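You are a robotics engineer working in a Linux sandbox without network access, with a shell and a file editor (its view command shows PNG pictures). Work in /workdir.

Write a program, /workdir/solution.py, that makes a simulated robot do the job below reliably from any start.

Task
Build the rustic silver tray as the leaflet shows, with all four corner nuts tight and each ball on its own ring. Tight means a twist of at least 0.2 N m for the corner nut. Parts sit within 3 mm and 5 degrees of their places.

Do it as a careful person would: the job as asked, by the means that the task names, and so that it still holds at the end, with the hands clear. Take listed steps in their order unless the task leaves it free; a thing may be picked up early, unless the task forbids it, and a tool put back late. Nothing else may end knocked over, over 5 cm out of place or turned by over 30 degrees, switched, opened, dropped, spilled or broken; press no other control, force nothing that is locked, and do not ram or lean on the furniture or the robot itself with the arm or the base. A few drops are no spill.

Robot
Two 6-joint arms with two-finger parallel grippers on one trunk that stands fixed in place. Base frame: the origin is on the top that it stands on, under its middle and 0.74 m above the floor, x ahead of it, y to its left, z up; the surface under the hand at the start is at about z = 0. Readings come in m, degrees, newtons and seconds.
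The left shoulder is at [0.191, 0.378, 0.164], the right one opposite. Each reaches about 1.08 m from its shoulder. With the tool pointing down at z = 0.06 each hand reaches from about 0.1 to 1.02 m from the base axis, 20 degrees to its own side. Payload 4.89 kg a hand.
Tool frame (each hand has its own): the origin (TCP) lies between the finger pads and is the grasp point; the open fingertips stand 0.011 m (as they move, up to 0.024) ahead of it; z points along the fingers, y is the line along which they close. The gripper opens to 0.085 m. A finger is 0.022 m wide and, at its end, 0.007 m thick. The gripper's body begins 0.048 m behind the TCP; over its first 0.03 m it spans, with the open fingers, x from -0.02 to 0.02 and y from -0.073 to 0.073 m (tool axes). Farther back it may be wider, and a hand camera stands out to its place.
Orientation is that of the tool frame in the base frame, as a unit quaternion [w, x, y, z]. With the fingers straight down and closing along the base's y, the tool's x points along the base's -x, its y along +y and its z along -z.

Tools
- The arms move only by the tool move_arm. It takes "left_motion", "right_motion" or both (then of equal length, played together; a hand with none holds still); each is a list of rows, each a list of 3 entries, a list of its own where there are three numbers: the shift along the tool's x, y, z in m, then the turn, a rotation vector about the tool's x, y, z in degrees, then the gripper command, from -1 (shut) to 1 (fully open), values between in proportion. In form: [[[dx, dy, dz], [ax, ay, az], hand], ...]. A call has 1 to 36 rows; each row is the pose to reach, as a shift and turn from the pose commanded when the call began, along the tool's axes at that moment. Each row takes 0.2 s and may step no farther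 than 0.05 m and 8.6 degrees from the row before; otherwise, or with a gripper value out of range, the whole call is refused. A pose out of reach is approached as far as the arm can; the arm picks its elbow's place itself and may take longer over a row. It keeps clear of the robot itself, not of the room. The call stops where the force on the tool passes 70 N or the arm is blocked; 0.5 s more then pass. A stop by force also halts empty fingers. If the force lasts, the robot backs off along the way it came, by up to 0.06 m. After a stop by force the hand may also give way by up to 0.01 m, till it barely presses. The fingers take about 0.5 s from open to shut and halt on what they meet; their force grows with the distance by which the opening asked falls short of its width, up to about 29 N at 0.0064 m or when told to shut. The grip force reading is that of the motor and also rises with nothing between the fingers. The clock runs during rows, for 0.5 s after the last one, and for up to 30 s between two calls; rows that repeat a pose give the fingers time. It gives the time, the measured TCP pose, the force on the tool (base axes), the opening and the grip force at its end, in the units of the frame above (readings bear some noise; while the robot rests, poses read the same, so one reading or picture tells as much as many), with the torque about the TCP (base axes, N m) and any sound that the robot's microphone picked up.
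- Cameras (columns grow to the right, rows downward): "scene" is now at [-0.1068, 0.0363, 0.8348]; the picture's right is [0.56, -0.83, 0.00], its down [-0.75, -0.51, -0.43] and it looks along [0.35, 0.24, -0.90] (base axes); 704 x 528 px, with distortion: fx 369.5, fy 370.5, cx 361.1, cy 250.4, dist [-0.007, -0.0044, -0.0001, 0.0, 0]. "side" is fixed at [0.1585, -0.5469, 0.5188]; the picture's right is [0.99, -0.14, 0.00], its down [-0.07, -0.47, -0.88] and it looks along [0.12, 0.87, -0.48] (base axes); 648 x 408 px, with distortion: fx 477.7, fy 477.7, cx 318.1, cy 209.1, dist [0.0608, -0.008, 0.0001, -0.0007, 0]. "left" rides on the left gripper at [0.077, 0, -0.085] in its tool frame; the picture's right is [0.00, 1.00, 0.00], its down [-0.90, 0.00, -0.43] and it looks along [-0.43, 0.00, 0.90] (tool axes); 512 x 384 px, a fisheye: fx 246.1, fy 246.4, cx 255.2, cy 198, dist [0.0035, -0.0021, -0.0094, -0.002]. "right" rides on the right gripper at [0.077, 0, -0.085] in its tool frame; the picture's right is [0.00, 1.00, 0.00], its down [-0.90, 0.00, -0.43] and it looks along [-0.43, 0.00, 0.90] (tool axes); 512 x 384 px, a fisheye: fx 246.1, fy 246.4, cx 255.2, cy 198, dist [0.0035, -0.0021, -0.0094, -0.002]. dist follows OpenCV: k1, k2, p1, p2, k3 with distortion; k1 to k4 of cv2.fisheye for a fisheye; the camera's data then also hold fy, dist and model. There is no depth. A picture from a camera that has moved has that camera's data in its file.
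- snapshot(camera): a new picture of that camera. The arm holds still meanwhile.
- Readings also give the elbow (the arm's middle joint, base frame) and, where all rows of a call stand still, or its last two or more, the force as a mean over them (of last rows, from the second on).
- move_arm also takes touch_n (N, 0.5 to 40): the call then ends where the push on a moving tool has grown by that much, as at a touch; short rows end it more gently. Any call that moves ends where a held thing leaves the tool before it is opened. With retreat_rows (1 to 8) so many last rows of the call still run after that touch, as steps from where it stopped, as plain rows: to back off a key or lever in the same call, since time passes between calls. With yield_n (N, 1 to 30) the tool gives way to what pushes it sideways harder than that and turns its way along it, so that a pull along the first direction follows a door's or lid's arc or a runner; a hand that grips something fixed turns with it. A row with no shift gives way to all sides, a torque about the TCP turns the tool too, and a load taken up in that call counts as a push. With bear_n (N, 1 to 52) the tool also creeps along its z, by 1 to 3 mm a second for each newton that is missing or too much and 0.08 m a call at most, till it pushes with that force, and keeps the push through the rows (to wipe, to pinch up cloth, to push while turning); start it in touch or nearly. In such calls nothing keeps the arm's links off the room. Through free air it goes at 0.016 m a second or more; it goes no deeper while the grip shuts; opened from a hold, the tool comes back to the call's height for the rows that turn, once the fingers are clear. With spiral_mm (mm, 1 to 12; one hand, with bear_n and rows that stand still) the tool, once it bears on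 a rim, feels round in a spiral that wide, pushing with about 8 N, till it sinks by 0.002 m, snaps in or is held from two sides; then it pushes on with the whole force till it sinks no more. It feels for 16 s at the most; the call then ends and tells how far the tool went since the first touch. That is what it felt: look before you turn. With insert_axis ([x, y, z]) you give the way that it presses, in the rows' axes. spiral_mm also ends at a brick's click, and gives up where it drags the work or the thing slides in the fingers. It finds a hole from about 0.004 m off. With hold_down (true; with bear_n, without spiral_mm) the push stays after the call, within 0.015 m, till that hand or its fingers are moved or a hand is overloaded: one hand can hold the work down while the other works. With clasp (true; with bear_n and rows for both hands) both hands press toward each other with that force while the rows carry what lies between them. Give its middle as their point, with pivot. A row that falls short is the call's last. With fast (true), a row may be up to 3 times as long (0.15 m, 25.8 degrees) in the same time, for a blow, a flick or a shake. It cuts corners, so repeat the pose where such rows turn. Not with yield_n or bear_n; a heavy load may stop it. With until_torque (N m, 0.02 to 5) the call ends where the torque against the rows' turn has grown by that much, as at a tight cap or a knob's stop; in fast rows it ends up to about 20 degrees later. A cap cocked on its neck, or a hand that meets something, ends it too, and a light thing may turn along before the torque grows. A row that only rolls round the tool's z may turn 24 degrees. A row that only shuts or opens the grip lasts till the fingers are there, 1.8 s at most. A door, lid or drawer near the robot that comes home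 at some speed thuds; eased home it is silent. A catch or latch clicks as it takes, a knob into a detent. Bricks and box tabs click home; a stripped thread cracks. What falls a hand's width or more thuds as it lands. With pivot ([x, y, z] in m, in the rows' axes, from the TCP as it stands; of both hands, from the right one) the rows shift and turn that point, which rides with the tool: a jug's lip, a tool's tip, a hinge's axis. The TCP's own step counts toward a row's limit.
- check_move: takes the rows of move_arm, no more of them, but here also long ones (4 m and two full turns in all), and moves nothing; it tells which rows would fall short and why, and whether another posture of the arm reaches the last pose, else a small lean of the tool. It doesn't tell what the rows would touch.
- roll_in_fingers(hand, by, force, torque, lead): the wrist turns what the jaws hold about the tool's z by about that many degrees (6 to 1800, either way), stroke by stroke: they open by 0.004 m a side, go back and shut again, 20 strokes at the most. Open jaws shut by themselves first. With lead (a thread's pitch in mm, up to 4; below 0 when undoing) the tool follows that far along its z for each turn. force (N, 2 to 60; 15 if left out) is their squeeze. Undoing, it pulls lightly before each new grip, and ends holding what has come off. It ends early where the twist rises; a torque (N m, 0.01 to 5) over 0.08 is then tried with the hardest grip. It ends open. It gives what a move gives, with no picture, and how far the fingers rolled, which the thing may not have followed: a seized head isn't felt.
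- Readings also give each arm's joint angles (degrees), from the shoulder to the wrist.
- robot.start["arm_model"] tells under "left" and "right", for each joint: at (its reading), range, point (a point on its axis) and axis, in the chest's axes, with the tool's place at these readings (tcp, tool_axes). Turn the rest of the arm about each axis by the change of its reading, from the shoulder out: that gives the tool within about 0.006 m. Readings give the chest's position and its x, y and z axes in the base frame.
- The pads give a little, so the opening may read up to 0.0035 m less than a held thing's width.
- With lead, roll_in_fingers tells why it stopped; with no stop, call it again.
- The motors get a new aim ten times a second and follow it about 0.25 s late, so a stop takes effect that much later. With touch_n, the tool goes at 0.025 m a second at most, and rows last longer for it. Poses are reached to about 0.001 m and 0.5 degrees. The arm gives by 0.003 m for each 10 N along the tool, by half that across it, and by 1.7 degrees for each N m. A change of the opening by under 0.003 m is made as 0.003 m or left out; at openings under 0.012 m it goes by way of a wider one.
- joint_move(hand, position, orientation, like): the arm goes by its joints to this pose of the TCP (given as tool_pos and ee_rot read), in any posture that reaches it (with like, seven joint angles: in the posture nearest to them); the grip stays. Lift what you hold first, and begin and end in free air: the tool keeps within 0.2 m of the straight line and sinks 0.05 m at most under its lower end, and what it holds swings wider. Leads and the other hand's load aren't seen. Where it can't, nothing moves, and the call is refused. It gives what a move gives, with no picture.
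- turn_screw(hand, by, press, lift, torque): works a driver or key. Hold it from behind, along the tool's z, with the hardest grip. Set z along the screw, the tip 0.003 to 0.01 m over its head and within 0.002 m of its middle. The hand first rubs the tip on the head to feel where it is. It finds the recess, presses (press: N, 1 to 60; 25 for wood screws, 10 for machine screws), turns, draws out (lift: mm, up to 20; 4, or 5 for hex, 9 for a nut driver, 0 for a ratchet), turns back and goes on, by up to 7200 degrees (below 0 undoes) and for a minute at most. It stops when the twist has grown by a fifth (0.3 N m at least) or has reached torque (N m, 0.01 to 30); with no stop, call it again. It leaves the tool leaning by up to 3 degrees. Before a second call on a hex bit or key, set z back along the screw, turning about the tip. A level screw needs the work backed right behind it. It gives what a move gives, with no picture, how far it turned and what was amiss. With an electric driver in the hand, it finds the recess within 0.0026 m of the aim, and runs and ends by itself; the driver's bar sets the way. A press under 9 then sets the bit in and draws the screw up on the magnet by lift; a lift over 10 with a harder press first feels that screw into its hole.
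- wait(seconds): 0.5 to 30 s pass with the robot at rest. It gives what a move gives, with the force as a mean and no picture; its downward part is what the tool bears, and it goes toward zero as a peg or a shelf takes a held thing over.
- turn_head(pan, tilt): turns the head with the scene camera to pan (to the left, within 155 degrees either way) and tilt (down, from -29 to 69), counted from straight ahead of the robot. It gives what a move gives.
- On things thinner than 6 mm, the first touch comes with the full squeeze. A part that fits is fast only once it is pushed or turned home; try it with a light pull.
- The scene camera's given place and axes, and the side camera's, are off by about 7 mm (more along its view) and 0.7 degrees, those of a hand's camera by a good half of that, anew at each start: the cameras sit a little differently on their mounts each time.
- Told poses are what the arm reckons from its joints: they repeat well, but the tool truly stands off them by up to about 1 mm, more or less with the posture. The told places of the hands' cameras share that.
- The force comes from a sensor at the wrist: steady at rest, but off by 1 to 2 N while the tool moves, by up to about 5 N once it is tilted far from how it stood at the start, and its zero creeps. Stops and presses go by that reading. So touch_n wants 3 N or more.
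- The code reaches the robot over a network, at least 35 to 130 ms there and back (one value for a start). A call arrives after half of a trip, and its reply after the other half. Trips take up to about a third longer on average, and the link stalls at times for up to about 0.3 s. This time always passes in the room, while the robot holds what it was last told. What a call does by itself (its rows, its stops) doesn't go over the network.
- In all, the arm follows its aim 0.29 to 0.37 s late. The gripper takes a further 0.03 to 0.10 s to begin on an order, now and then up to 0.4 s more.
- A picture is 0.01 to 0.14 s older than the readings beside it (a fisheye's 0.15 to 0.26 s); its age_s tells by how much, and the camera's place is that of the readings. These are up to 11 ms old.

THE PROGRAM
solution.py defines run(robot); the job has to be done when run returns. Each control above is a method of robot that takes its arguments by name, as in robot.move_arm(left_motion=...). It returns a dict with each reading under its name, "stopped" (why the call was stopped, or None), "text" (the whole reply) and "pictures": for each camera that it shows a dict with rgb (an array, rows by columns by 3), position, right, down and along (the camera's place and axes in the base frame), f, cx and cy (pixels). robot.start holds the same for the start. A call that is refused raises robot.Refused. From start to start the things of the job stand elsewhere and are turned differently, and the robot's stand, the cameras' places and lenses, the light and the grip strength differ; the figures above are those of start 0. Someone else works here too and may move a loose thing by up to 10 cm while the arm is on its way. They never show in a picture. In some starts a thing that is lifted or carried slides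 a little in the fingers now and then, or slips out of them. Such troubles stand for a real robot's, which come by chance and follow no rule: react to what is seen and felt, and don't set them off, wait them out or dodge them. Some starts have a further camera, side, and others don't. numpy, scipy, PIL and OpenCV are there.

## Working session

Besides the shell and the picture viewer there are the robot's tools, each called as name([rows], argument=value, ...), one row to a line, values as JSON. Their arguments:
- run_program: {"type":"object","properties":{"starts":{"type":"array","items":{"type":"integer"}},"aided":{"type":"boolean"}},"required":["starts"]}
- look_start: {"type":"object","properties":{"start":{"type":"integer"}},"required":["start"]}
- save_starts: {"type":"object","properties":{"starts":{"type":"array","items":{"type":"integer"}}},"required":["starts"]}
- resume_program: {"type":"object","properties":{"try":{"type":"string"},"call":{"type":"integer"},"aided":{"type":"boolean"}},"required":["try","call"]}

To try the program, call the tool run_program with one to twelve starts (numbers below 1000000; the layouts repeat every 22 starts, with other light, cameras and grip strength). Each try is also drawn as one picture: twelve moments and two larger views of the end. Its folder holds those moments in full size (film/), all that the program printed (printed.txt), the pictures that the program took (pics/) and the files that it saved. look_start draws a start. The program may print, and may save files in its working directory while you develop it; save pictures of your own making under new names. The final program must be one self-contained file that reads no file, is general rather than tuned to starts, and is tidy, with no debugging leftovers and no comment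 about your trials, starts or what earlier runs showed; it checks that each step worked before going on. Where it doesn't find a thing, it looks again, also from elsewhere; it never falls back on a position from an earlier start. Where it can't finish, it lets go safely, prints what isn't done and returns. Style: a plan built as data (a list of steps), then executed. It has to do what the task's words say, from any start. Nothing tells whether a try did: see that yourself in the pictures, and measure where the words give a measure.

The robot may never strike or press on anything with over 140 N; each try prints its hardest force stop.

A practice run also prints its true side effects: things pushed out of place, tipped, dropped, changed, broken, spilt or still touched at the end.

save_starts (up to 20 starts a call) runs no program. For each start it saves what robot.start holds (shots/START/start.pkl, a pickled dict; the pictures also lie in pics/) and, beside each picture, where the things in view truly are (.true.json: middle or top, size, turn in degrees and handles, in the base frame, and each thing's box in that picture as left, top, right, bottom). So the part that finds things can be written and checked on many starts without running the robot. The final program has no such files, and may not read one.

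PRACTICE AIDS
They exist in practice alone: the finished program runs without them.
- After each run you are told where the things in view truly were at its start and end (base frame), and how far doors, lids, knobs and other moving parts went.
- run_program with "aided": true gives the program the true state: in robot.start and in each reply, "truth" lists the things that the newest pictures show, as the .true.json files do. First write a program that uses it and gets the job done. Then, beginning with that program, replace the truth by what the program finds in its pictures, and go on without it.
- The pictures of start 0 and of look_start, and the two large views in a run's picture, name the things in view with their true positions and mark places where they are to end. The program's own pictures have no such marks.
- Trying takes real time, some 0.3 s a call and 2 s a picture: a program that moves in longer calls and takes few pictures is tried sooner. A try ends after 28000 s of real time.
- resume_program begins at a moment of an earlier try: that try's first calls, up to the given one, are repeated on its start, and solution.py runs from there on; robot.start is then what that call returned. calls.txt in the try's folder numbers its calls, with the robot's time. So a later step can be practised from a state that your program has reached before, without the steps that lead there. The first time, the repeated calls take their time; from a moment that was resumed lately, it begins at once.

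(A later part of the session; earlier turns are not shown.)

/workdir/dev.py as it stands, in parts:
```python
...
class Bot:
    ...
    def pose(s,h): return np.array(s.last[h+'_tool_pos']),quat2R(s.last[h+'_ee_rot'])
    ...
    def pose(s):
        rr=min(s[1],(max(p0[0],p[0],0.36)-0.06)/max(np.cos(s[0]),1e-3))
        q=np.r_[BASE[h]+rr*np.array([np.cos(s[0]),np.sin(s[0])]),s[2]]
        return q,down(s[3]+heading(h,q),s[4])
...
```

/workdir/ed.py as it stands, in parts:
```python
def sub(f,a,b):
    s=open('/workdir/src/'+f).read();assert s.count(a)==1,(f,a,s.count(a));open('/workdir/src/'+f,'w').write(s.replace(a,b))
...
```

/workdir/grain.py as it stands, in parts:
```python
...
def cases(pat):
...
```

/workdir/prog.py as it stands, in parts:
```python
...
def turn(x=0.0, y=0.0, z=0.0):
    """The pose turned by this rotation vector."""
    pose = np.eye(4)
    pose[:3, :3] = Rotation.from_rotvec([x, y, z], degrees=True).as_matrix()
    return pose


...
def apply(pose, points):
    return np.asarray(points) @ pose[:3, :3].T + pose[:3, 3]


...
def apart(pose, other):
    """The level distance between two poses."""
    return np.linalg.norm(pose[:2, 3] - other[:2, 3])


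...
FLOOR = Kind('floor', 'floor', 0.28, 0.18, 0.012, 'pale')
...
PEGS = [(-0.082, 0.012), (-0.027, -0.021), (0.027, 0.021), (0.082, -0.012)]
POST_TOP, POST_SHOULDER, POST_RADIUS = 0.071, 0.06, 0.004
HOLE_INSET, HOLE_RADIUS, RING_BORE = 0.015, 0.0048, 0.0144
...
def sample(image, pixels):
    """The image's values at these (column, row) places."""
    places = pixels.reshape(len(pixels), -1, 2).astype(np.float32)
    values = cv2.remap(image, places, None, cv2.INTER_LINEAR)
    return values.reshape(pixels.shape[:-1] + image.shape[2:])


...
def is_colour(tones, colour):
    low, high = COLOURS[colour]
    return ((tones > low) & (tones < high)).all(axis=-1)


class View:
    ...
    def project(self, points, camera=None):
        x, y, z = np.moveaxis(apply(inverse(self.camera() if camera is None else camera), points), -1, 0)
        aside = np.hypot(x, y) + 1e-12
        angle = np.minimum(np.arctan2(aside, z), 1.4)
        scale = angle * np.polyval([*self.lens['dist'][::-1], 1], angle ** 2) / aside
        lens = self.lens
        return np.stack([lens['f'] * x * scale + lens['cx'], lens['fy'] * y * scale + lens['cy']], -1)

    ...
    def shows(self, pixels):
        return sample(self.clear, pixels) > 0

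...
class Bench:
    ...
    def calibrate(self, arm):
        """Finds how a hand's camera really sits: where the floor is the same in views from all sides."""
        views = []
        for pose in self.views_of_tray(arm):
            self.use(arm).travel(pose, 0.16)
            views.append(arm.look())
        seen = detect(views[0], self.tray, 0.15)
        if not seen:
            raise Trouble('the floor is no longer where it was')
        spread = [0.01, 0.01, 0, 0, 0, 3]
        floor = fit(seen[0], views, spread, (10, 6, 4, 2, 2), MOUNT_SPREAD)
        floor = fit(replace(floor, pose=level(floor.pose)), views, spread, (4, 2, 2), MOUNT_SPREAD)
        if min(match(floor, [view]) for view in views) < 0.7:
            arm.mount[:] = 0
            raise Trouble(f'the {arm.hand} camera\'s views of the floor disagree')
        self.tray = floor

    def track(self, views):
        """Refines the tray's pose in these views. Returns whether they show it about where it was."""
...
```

View /workdir/v/m2.png

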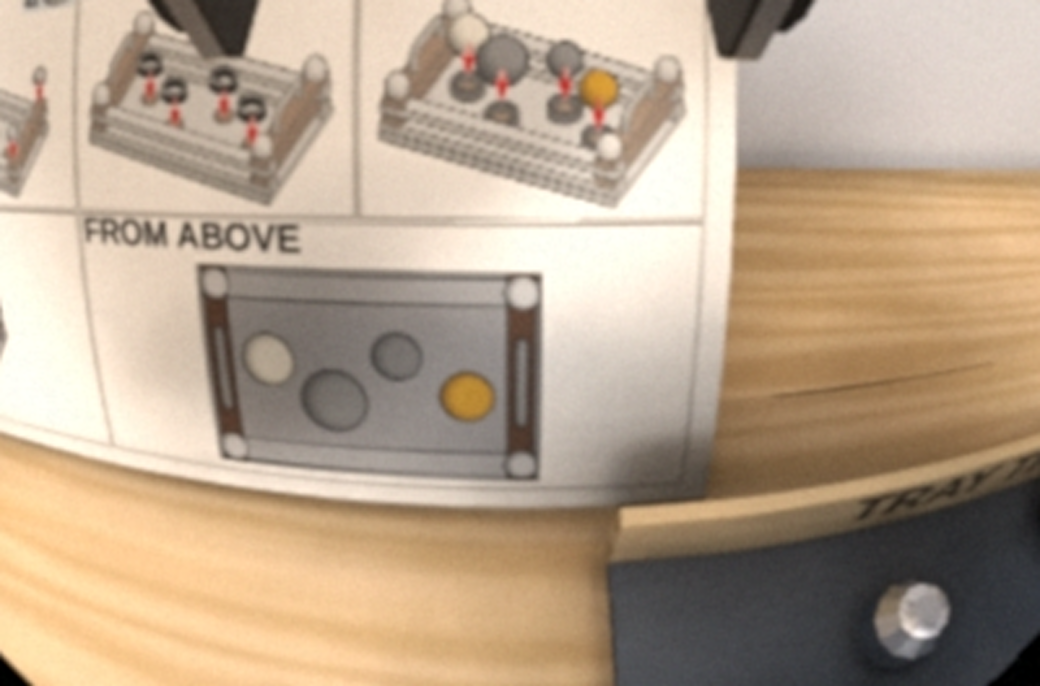

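```bash
cd /workdir && grep -n "^def detect(" -A48 src/*.py | cut -d- -f3- | head -90; grep -n "^def match\|^def sample\|def has_colours\|def stands_out\|def shares" -A12 src/*.py | cut -d- -f3-
```

```text
src/2_vision.py:288:def detect(view, thing, radius):
    """All that the view shows of the thing's kind within the radius of its pose."""
    found = []
    for pose in guesses(view, thing, radius):
        guess = replace(thing, pose=pose)
        if view.has_colours(guess):
            guess = fit(guess, [view], lying_spread(thing.kind))
            found.append(replace(guess, score=view.rate(guess)))
    return distinct(filter(sure, found))


def on_bench(view, kinds, middle, radius):
    """The parts of these kinds that a view shows standing on the bench near a spot."""
    return [thing for kind in kinds for thing in detect(view, Thing(kind, shift(*middle, MAT_TOP)), radius)]


def nut_likeness(view, middle, poses):
    """How like a cap nut the view is, for each pose and each shift by whole millimetres.

    The likeness is made of the shading of the whole spot, the gleam within the nut, and the edges of its facets.
    Returns these likenesses, and how much of the nut the view would show at each shift.
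    """
    reach, size = 9, 45
    ground = level_grid(middle, np.arange(-reach - size // 2, reach + size // 2 + 1) * 0.001)
    pixels, eye, core = view.project(ground), view.camera()[:3, 3], ground[reach:-reach, reach:-reach]
    inside = np.linalg.norm(np.cross(core - middle, unit(middle - eye)), axis=-1) < 0.018
    tones = sample(view.tones, pixels) * np.float32([1, 1.5, 1.5])
    shown, tones, edges = (np.lib.stride_tricks.sliding_window_view(image, (size, size), (0, 1))[..., inside]
                           for image in (view.shows(pixels)[..., None], tones, edge_field(tones, 0.7, 0.03)))
    tones = (tones - (tones * shown).sum(axis=-1, keepdims=True) / (shown.sum(axis=-1, keepdims=True) + 1)) * shown
    edges = edges * shown[:, :, 0]
    renders = [render_nut(pose, eye, core) for pose in poses]
    shades = np.array([cv2.GaussianBlur(np.float32(np.dstack(render[:2])), (0, 0), 0.8)[inside] for render in renders])
    facets = unit(np.array([edge_field(render[2], 0.7, 0.1)[inside] for render in renders]))
    basis = np.linalg.qr(shades - shades.mean(axis=1, keepdims=True))[0]
    explained = (np.tensordot(np.float32(tones), basis, (3, 1)) ** 2).sum(axis=(2, 4))
    shading = explained / ((tones ** 2).sum(axis=(2, 3))[..., None] + 0.04 ** 2 * inside.sum())
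    bodies, light = np.float32(shades[..., 0] > 0.5), np.float32(tones[:, :, 0])
    areas = bodies.sum(axis=1)
    gleams = unit((shades[..., 1] - (shades[..., 1] * bodies).sum(axis=1, keepdims=True) / areas[:, None]) * bodies)
    gleam = light @ gleams.T / np.sqrt(light ** 2 @ bodies.T - (light @ bodies.T) ** 2 / areas + 0.05 ** 2 * areas)
    return (shading + gleam + 3 * (unit(edges) @ facets.conj().T).real) / 5, shown.mean(axis=-1)


def measure_nut(point, views, expected=None):
    """The cap nut near a point, lying as the views bear out best; in doubt it stands upright, or as expected."""
    found = []
    for z in (0.0, MAT_TOP, FLOOR.height):
        nuts = [Thing(kind, shift(*point, z) @ turn(z=yaw))
src/2_vision.py:5:def sample(image, pixels):
    """The image's values at these (column, row) places."""
    places = pixels.reshape(len(pixels), -1, 2).astype(np.float32)
    values = cv2.remap(image, places, None, cv2.INTER_LINEAR)
    return values.reshape(pixels.shape[:-1] + image.shape[2:])


def colour_size(change):
    """The size of changes in red, green and blue; hue counts for more than brightness."""
    light = change.mean(axis=-1, keepdims=True)
    return np.linalg.norm(light + 2.5 * (change - light), axis=-1) / np.sqrt(3)



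src/2_vision.py:101:    def shares(self, thing):
        """For each of the thing's groups of edges, how well it is found, from 0 to 1; nan if it is out of view."""
        shares = []
        for curve in self.outline(thing):
            offsets, strength, shown = self.edges(thing.pose, curve, 2)[2:] if len(curve[0]) else np.zeros((3, 1))
            shares.append(np.mean((strength * np.exp(-(offsets / 1.8) ** 2))[shown]) if shown.mean() > 0.3 else np.nan)
        return np.array(shares)

    def tones_at(self, points):
        pixels = self.project(points)
        return sample(self.tones, pixels)[self.shows(pixels)]

src/2_vision.py:113:    def has_colours(self, thing):
        for points, colour in patches(thing.kind):
            tones = self.tones_at(apply(thing.pose, points))
            if len(tones) < 3 or not is_colour(np.median(tones, axis=0), colour):
                return False
        return True

    def rate(self, thing):
        """How surely the picture shows the whole thing at its pose, from 0 to 1."""
        shown = self.shows(self.project(apply(thing.pose, join(self.outline(thing))[0]))).mean()
        return self.has_colours(thing) * match(thing, [self]) * min(1.0, shown / 0.75)

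src/2_vision.py:125:    def stands_out(self, thing):
        """Whether a thing's surroundings are other than pale, as those of a print on the leaflet are."""
        around = self.tones_at(apply(thing.pose, circle(thing.kind.length / 2 + 0.008, thing.kind.height / 2)[0]))
        return len(around) > 8 and is_colour(around, 'pale').mean() < 0.3


def score_of(thing):
    return thing.score


src/2_vision.py:135:def match(thing, views):
    """How well the thing's edges are found where the views show them, from 0 to 1."""
    groups = np.transpose([view.shares(thing) for view in views])
    shares = [np.nanmean(group) for group in groups if not np.isnan(group).all()]
    if len(shares) < (1 if thing.kind.length < 0.1 else 2):
        return 0.0
    return np.median(shares) if thing.kind is TRAY else (np.mean(shares) + min(shares)) / 2


def fit(thing, views, spread, windows=(6, 4, 2, 2), mount_spread=(0,) * 6):
    """Returns the thing moved till its outline lies on the edges in the views.

    The spread tells how far its pose may be off, along and about its own axes.
```

```bash
cd /workdir && grep -n "^def guesses(" -A50 src/2_vision.py | cut -d- -f2- ; sed -n 60,100p src/2_vision.py
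```

```text
226:def guesses(view, thing, radius):
    """Level poses within the radius of the thing's, where edges run as its own do seen from above."""
    kind = thing.kind
    cell = 0.002 if kind.length > 0.1 else 0.001
    size = fft.next_fast_len(int((2 * radius + kind.length + 0.02) / cell))
    points, tangents, _ = join(edges_of(thing, np.array([0, 0, 9.0])))
    across = (np.arange(size) - size // 2) * cell
    z = thing.pose[2, 3]
    ground = level_grid(thing.pose[:3, 3] + [0, 0, np.median(points[:, 2])], across)
    pixels = view.project(ground)
    field = edge_field(sample(view.tones, pixels) * [1, 2.5, 2.5], 0.001 / cell, 15 * cell) * view.shows(pixels)
    blur = np.exp(-2 * (np.pi * 0.001 * fft.fftfreq(size, cell)) ** 2).astype(np.float32)
    spectrum = fft.fft2(field) * blur[:, None] * blur
    best, yaws = np.zeros((size, size), np.float32), np.zeros((size, size))
    for yaw in yaw_of(thing.pose) + distinct_yaws(kind):
        cells = np.round(apply(turn(z=yaw), points)[:, :2] / cell).astype(int) % size
        runs = apply(turn(z=yaw), tangents)
        stencil = np.zeros((size, size), np.complex64)
        np.add.at(stencil, tuple(cells.T), -(runs[:, 0] + 1j * runs[:, 1]) ** 2 / len(points))
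        match = fft.ifft2(spectrum * fft.fft2(stencil).conj()).real
        yaws[match > best] = yaw
        best = np.maximum(best, match)
    best *= np.hypot(across[:, None], across) < radius
    peaks = np.argwhere((best > 0.15) & (best == cv2.dilate(best, np.ones((9, 9), np.uint8))))
    peaks = sorted(map(tuple, peaks), key=lambda peak: -best[peak])[:40]
    return [shift(*ground[peak][:2], z) @ turn(z=yaws[peak]) for peak in peaks]


def overlap(thing, other):
    """Whether two things claim the same spot."""
    for first, second in ((thing, other), (other, thing)):
        x, y, z = apply(inverse(first.pose), second.pose[:3, 3])
        along = abs(first.pose[:3, 0] @ second.pose[:3, 0]) > 0.97 or min(first.kind.length, second.kind.length) < 0.1
        if along and abs(x) < first.kind.length / 2 and abs(y) < max(0.011, first.kind.width / 2) and abs(z) < 0.035:
            return True
    return False


def distinct(things):
    """The things, best first, less those that only explain a better one's spot."""
    def merit(thing):
        return thing.score + 0.3 * (has_bar(thing.kind) or thing.kind.shape == 'ball')

    kept = []
    for thing in sorted(things, key=merit, reverse=True):
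        if not any(overlap(thing, other) for other in kept):
            kept.append(thing)
    return kept


def sure(thing, allowance=0.0):
        polygon = [np.round(rim).astype(np.int32)]
        cv2.fillPoly(self.clear, polygon, 0)
        cv2.polylines(self.clear, polygon, True, 0, 7)

    def without(self, things, above=0.0):
        """This view, with the places of these things left out, as far as they stand above a height."""
        view = copy.copy(self)
        view.clear = self.clear.copy()
        for hull in (hull for thing in things for hull in hulls(thing)):
            if hull[:, 2].max() > above + 0.002:
                view.hide(np.maximum(hull, [-9, -9, above]))
        return view

    def shows(self, pixels):
        return sample(self.clear, pixels) > 0

    def edges(self, pose, curve, window):
        """Looks across each point of a posed curve for the likeliest edge within so many pixels."""
        points, tangents, excess = curve
        pixels = self.project(apply(pose, points))
        along = unit(self.project(apply(pose, points + tangents * 1e-4)) - pixels)
        inward = along[:, ::-1] * [-1, 1]
        steps = np.arange(-window - 1, window + 1.01, 0.25)
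        line = pixels[:, None] + steps[:, None] * inward[:, None]
        before, middle, after = (sample(self.image, line + k * along[:, None]) for k in (-1, 0, 1))
        profile, steps = (before + middle + after) / 3, steps[4:-4]
        change = profile[:, 8:] - profile[:, :-8]
        slope, drift = colour_size(change), colour_size((after - before)[:, 4:-4])
        polarity = np.where((change * excess[:, None]).sum(axis=2) < 0, 0.3, 1.0)
        belief = polarity * slope ** 2 / (slope ** 2 + 3 * drift ** 2 + 1e-9)
        best = (np.arange(len(points)), np.argmax(slope * belief * np.exp(-0.5 * (steps / window) ** 2), axis=1))
        crest = np.maximum(slope - 0.6 * slope[best][:, None], 0) * (abs(steps - steps[best[1], None]) < 1.3)
        offsets = crest @ steps / (crest.sum(axis=1) + 1e-9)
        contrast = slope[best] / (profile[:, 4:-4].mean(axis=2)[best] + 0.1)
        strength = np.clip((contrast - 0.03) / 0.09, 0, 1) * belief[best]
        return pixels + offsets[:, None] * inward, inward, offsets, strength, self.shows(pixels)

    def outline(self, thing):
        """The thing's groups of edges, in its own frame, as they face this camera."""
        return edges_of(thing, apply(inverse(thing.pose), self.camera()[:3, 3]))
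```

```bash
cd /workdir && grep -n "^def distinct_yaws" -A6 src/2_vision.py; rm -rf src_v7; cp -r src src_v7; python3 - <<'E'
from ed import *
sub('src/1_parts.py','''POST_TOP, POST_SHOULDER, POST_RADIUS''','''# The middles of dark streaks in the floor's grain, which alone tells its two ends apart.
STREAKS = [(0.014, 0.0765), (0.035, 0.061), (-0.04, 0.046), (-0.065, -0.0415),
           (-0.095, -0.0415), (-0.095, -0.0495), (-0.085, -0.066), (-0.006, -0.0725)]
POST_TOP, POST_SHOULDER, POST_RADIUS''')
sub('src/2_vision.py','''        return len(around) > 8 and is_colour(around, 'pale').mean() < 0.3
''','''        return len(around) > 8 and is_colour(around, 'pale').mean() < 0.3

    def grain(self, floor):
        """How clearly the streaks show where they would run on a floor at this pose."""
        lines = np.array([np.linspace([x - 0.015, y, FLOOR.height], [x + 0.015, y, FLOOR.height]) for x, y in STREAKS])
        pixels = [self.project(apply(floor, lines + [0, aside, 0])) for aside in (-0.003, 0, 0.003)]
        right, middle, left = (sample(self.tones, line)[..., 0] for line in pixels)
        return np.mean(np.clip(right + left - 2 * middle, -0.3, 0.3) * self.shows(pixels[1]))
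''')
sub('src/5_bench.py','''views of the floor disagree')
        self.tray = floor
''','''views of the floor disagree')
        ways = (floor.pose, floor.pose @ turn(z=180))
        self.tray = replace(floor, pose=max(ways, key=lambda pose: sum(view.grain(pose) for view in views)))
''')
E
python3 build.py && awk 'length>120' prog.py | wc -l && cat > g3.py <<'E'
from grain import *
import sys
m=[]
for pat in sys.argv[1:]:
    for run,p,views in cases(pat):
        m.append(sum(v.grain(p) for v in views)-sum(v.grain(p@turn(z=180)) for v in views))
print(len(m),min(m),max(m))
E
python3 g3.py 'runs/04*' 'runs/05*'; cat st.sh lg.sh; cat devrun.py | head -90
```

```text
205:def distinct_yaws(kind):
206-    """The turns about the upright under which a part has to be looked for."""
207-    if is_round(kind):
208-        return np.zeros(1)
209-    widest = 180 if kind.upright is HANDLE else 90
210-    return np.arange(-widest, widest, 2 if kind.length > 0.1 else 10)
211-
0
#!/bin/bash
# st.sh "args of devrun.go"
cd /workdir; python3 build.py
printf 'import sys; sys.path.insert(0,"/workdir")\nimport devrun\ndef run(robot): devrun.go(robot,%s)\n' "$1" > solution.py
#!/bin/bash
# lg.sh RUN [from-regex]
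sed -n "/${2:-.}/,\$p" /workdir/runs/$1*/log.txt | grep -v "track True" | sed 's/stopped in row.*(\(left\|right\) hand)[^[]*//; s/stopped in row [0-9]* //' | cut -c1-${3:-165}
"""dev wrapper: tracing, state snapshots for resume"""
import sys,pickle,glob,time,traceback,os
import prog as P
from prog import *
np.set_printoptions(precision=2,suppress=True,linewidth=200)
class Proxy:
    def __init__(s,r): s.r=r;s.n=0;s.start=r.start;s.Refused=r.Refused;s.truth=None
    def __getattr__(s,k):
        if k.startswith('__'): raise AttributeError(k)
        f=getattr(s.r,k)
        def g(*a,**kw):
            s.n+=1;r=f(*a,**kw)
            if k=='snapshot': s.truth=r.get('truth');s.truth=s.truth.get('things') if isinstance(s.truth,dict) else s.truth
            if k=='move_arm' and not {'until_torque','touch_n','bear_n'}&set(kw) and len(list(kw.values())[0])==1 and sys._getframe(2).f_code.co_name=='tighten': log('  twist',round(r[list(kw)[0][:-7]+'_moment'][2]-sys._getframe(2).f_locals['zero'],2))
            if 'sound' in r['text'] or 'hear' in r['text']: log('  SOUND',[l for l in r['text'].split('\n') if 'sound' in l or 'hear' in l])
            if 'until_torque' in kw and r['stopped']: log('  torque stop',kw['until_torque'],r['stopped'][:60],r['left_moment'],r['right_moment'])
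            elif r['stopped'] and 'as was asked' not in r['stopped']: log('  STOP',r['stopped'][:150])
            return r
        return g
    def __getstate__(s): return {'n':s.n}
LOG=[];RB=[type("N",(),{"n":0})];FITS=[];View.call=0
def log(*a): LOG.append(f'[{RB[0].n}] '+' '.join(map(str,a)))
def ps(p): return f"({p[0,3]*1e3:.1f},{p[1,3]*1e3:.1f},{p[2,3]*1e3:.1f} y{yaw_of(p):.2f} t{tilt_of(p):.1f})"
def tw(p): return untwist(p)*[1e3,1e3,1e3,1,1,1]
def truth(a):
    T=[t for t in (RB[0].truth or []) if 'centre' in t]
    c=apply(a.load().pose,[0,0,a.held.kind.height/2 if a.held.kind is not HANDLE else .022])
    t=min(T,key=lambda t:np.linalg.norm(t['centre']-c),default=None)
    if t is None or np.linalg.norm(t['centre']-c)>.03: return ''
    return 'TRUE-est %s tilt %s'%(np.round((t['centre']-c)@a.tool[:3,:3]*1e3,1),t.get('tilt'))
def wrapm(cls,name,fn):
    old=getattr(cls,name)
    def new(self,*a,**k):
        r=old(self,*a,**k);fn(self,r,*a,**k);return r
    setattr(cls,name,new)
def looked(s,v): v.call=RB[0].n
wrapm(Arm,'look',looked)
_fit=P.fit
def fit2(thing,views,spread,*a,**k):
    r=_fit(thing,views,spread,*a,**k)
    who=[sys._getframe(i).f_code.co_name for i in range(1,7)]
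    if not {'detect','detect_anywhere'}&set(who):
        for v in views: FITS.append((v.call,v.mount.copy(),v.tool,np.packbits(v.clear),r.kind.name,r.pose,r.score,[(m.kind.name,m.pose) for m in r.marks],next(w for w in who if w not in('refit','<genexpr>','<listcomp>','best_fit'))))
    return r
P.fit=fit2
wrapm(Bench,'survey',lambda s,r:log('survey back %.3f'%s.back,np.round(s.ends,2),ps(s.tray.pose),'\n'+'\n'.join(f'   {k.name}: '+' '.join(f'{ps(t.pose)}{t.score:.2f}' for t in s.loose if t.kind is k) for k in KIT)))
wrapm(Bench,'calibrate',lambda s,r,a:log('calib',a.hand,a.mount*[1e3,1e3,1e3,1,1,1],ps(s.tray.pose),'%.2f'%s.tray.score))
wrapm(Bench,'track',lambda s,r,v,*a:log('  track',r,len(v),ps(s.tray.pose),'%.2f'%s.tray.score))
wrapm(Bench,'note',lambda s,r,*a:s.free_map is not None and log('  note',' '.join(f'{t.kind.name}{ps(t.pose)}{t.score:.2f}' for t in r)))
def bestf(): return max(FITS[-4:],key=lambda f:f[6])
wrapm(Builder,'sighted',lambda s,r,*a:log('  sighted',r,'z %.1f'%(bestf()[5][2,3]*1e3),'t%.1f'%tilt_of(bestf()[5]),'%.2f'%bestf()[6]))
wrapm(Bench,'find_tray',lambda s,r,a:log('  find_tray',ps(s.tray.pose),'%.2f'%s.tray.score))
wrapm(Builder,'nest',lambda s,r,a,p:log('  nest',r,'%.1f'%(s.above(a,p)*1e3)))
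wrapm(Builder,'regain_nut',lambda s,r:log('  regain',r))
_tr=Arm.travel
def trv(s,g,h=.2):
    if s.held: log('  carry',h)
    _tr(s,g,h)
Arm.travel=trv
wrapm(Builder,'floor_path',lambda s,r:log('path',len(r),ps(r[0]),ps(r[-1]),'strain %.2f -> %.2f'%(s.post_strain(r[0]),s.post_strain(r[-1]))))
wrapm(Builder,'choose',lambda s,r,k,p:log('choose',k.name,r[0].arm.hand,'cost %.2f'%r[0].cost,ps(r[0].thing.pose),'tool',ps(r[0].taking()),'->' if r[1] else 'RELAY '+r[0].thing.kind.name,ps(r[0].goal@r[0].grip)))
wrapm(Builder,'examine',lambda s,r,ro:log('  examine',r,ps(ro.thing.pose),'%.2f'%ro.thing.score))
wrapm(Builder,'inspect',lambda s,r,a:log('  held',tw(a.held.pose@turn(x=180)),'%.2f'%a.held.score,'gap',a.gap,truth(a)))
wrapm(Builder,'press_home',lambda s,r,a,p,w:log('  pressed',r,'%.1f'%(s.above(a,p)*1e3),'misfit %.2f'%(1e3*_mis(a.load(),s.tray.pose@p))))
wrapm(Arm,'lower',lambda s,r,g,*a:r and log('  touch',ps(s.tool),'dz %.1f'%(1e3*(s.tool[2,3]-g[2,3]))))
def hz(a): return 'held z %.1f'%(1e3*(a.tool@a.held.pose)[2,3]) if a.held else ''
def ft(a): return f"grip {a.readings[a.hand+'_gripper_force']} F{np.array(a.readings[a.hand+'_wrist_force'])} M{np.array(a.readings[a.hand+'_moment'])} gap {a.gap}"
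wrapm(Arm,'feel_round',lambda s,r,*a:log('  bear',hz(s),ft(s)))
wrapm(Builder,'slip_on',lambda s,r,a,p:log('  slip_on',r,hz(a),ft(a)))
wrapm(Builder,'screw',lambda s,r,a,p:log('  screwed',hz(a),ft(a)))
_mis=P.misfit
def mis(t,p):
    r=_mis(t,p)
    if sys._getframe(1).f_code.co_name in('line_up','confirm','sighted'): log('  misfit %.2f'%(r*1e3),sys._getframe(1).f_code.co_name,'%.2f'%t.score,tw(inverse(p)@t.pose))
    return r
P.misfit=mis
KINDS={k.name+("%d"%k.tip if k.tip>90 else ""):k for k in [*vars(P).values(),*TOPPLED] if isinstance(k,Kind)}
KINDS.update({k.upright.name+" on its side":k for k in TOPPLED if k.tip==90})
P.Kind.__reduce__=lambda k:(kind_named,(k.name+("%d"%k.tip if k.tip>90 else ""),))
def kind_named(n): return KINDS[n]
def near(p,r=.2):
    return '; '.join('%s(%.0f,%.0f,%.0f y%s t%s)'%(t.get('name','')[:12],*np.array(t['centre'])*1e3,t.get('yaw'),t.get('tilt')) for t in (RB[0].truth or []) if 'centre' in t and np.linalg.norm(np.array(t['centre'][:2])-p)<r and (t.get('tilt') or 0)>3)
wrapm(Bench,'look_round',lambda s,r,a,k,p:log('  looked round',k.name,np.round(p*1e3),'missing',s.missing(k),'TILTED',near(p,.3)))
wrapm(Bench,"search",lambda s,r,k,p:log('  searched',k.name,'missing',s.missing(k)))
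wrapm(Builder,'drag',lambda s,r,t:log('  dragged',[x.kind.name+ps(x.pose) for x in t]))
def saboteur(robot,odds):
    import zlib
    rng=np.random.default_rng(zlib.crc32(robot.start['pictures']['left']['rgb'].tobytes())+odds.get('seed',0));st={'held':False,'n':-1}
    old=Arm.follow
    def follow(a,path):Traceback (most recent call last):
  File "<stdin>", line 2, in <module>
  File "/workdir/ed.py", line 2, in sub
    s=open('/workdir/src/'+f).read();assert s.count(a)==1,(f,a,s.count(a));open('/workdir/src/'+f,'w').write(s.replace(a,b))
      ~~~~^^^^^^^^^^^^^^^^^^^
FileNotFoundError: [Errno 2] No such file or directory: '/workdir/src/src/1_parts.py'
Traceback (most recent call last):
  File "/workdir/g3.py", line 6, in <module>
    m.append(sum(v.grain(p) for v in views)-sum(v.grain(p@turn(z=180)) for v in views))
             ~~~^^^^^^^^^^^^^^^^^^^^^^^^^^^
  File "/workdir/g3.py", line 6, in <genexpr>
    m.append(sum(v.grain(p) for v in views)-sum(v.grain(p@turn(z=180)) for v in views))
                 ^^^^^^^
AttributeError: 'View' object has no attribute 'grain'
```

```bash
cd /workdir && python3 - <<'E'
from ed import *
sub('1_parts.py','''POST_TOP, POST_SHOULDER, POST_RADIUS =''','''# The middles of dark streaks in the floor's grain, which alone tells its two ends apart.
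STREAKS = [(0.014, 0.0765), (0.035, 0.061), (-0.04, 0.046), (-0.065, -0.0415),
           (-0.095, -0.0415), (-0.095, -0.0495), (-0.085, -0.066), (-0.006, -0.0725)]
POST_TOP, POST_SHOULDER, POST_RADIUS =''')
sub('2_vision.py','''        return len(around) > 8 and is_colour(around, 'pale').mean() < 0.3
''','''        return len(around) > 8 and is_colour(around, 'pale').mean() < 0.3

    def grain(self, floor):
        """How clearly the streaks show where they would run on a floor at this pose."""
        lines = np.array([np.linspace([x - 0.015, y, FLOOR.height], [x + 0.015, y, FLOOR.height]) for x, y in STREAKS])
        pixels = [self.project(apply(floor, lines + [0, aside, 0])) for aside in (-0.003, 0, 0.003)]
        right, middle, left = (sample(self.tones, line)[..., 0] for line in pixels)
        return np.mean(np.clip(right + left - 2 * middle, -0.3, 0.3) * self.shows(pixels[1]))
''')
sub('5_bench.py','''views of the floor disagree')
        self.tray = floor
''','''views of the floor disagree')
        ways = (floor.pose, floor.pose @ turn(z=180))
        self.tray = replace(floor, pose=max(ways, key=lambda pose: sum(view.grain(pose) for view in views)))
''')
E
python3 build.py && awk 'length>120' prog.py | wc -l && python3 g3.py 'runs/04*' 'runs/05*' && python3 build.py 1 && diff final_a.py solution.py
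```

```text
0
52 0.5278157 1.0765196
112a113,115
> # The middles of dark streaks in the floor's grain, which alone tells its two ends apart.
> STREAKS = [(0.014, 0.0765), (0.035, 0.061), (-0.04, 0.046), (-0.065, -0.0415),
>            (-0.095, -0.0415), (-0.095, -0.0495), (-0.085, -0.066), (-0.006, -0.0725)]
487a491,497
>     def grain(self, floor):
>         """How clearly the streaks show where they would run on a floor at this pose."""
>         lines = np.array([np.linspace([x - 0.015, y, FLOOR.height], [x + 0.015, y, FLOOR.height]) for x, y in STREAKS])
>         pixels = [self.project(apply(floor, lines + [0, aside, 0])) for aside in (-0.003, 0, 0.003)]
>         right, middle, left = (sample(self.tones, line)[..., 0] for line in pixels)
>         return np.mean(np.clip(right + left - 2 * middle, -0.3, 0.3) * self.shows(pixels[1]))
> 
1306c1316,1317
<         self.tray = floor
---
>         ways = (floor.pose, floor.pose @ turn(z=180))
>         self.tray = replace(floor, pose=max(ways, key=lambda pose: sum(view.grain(pose) for view in views)))
```

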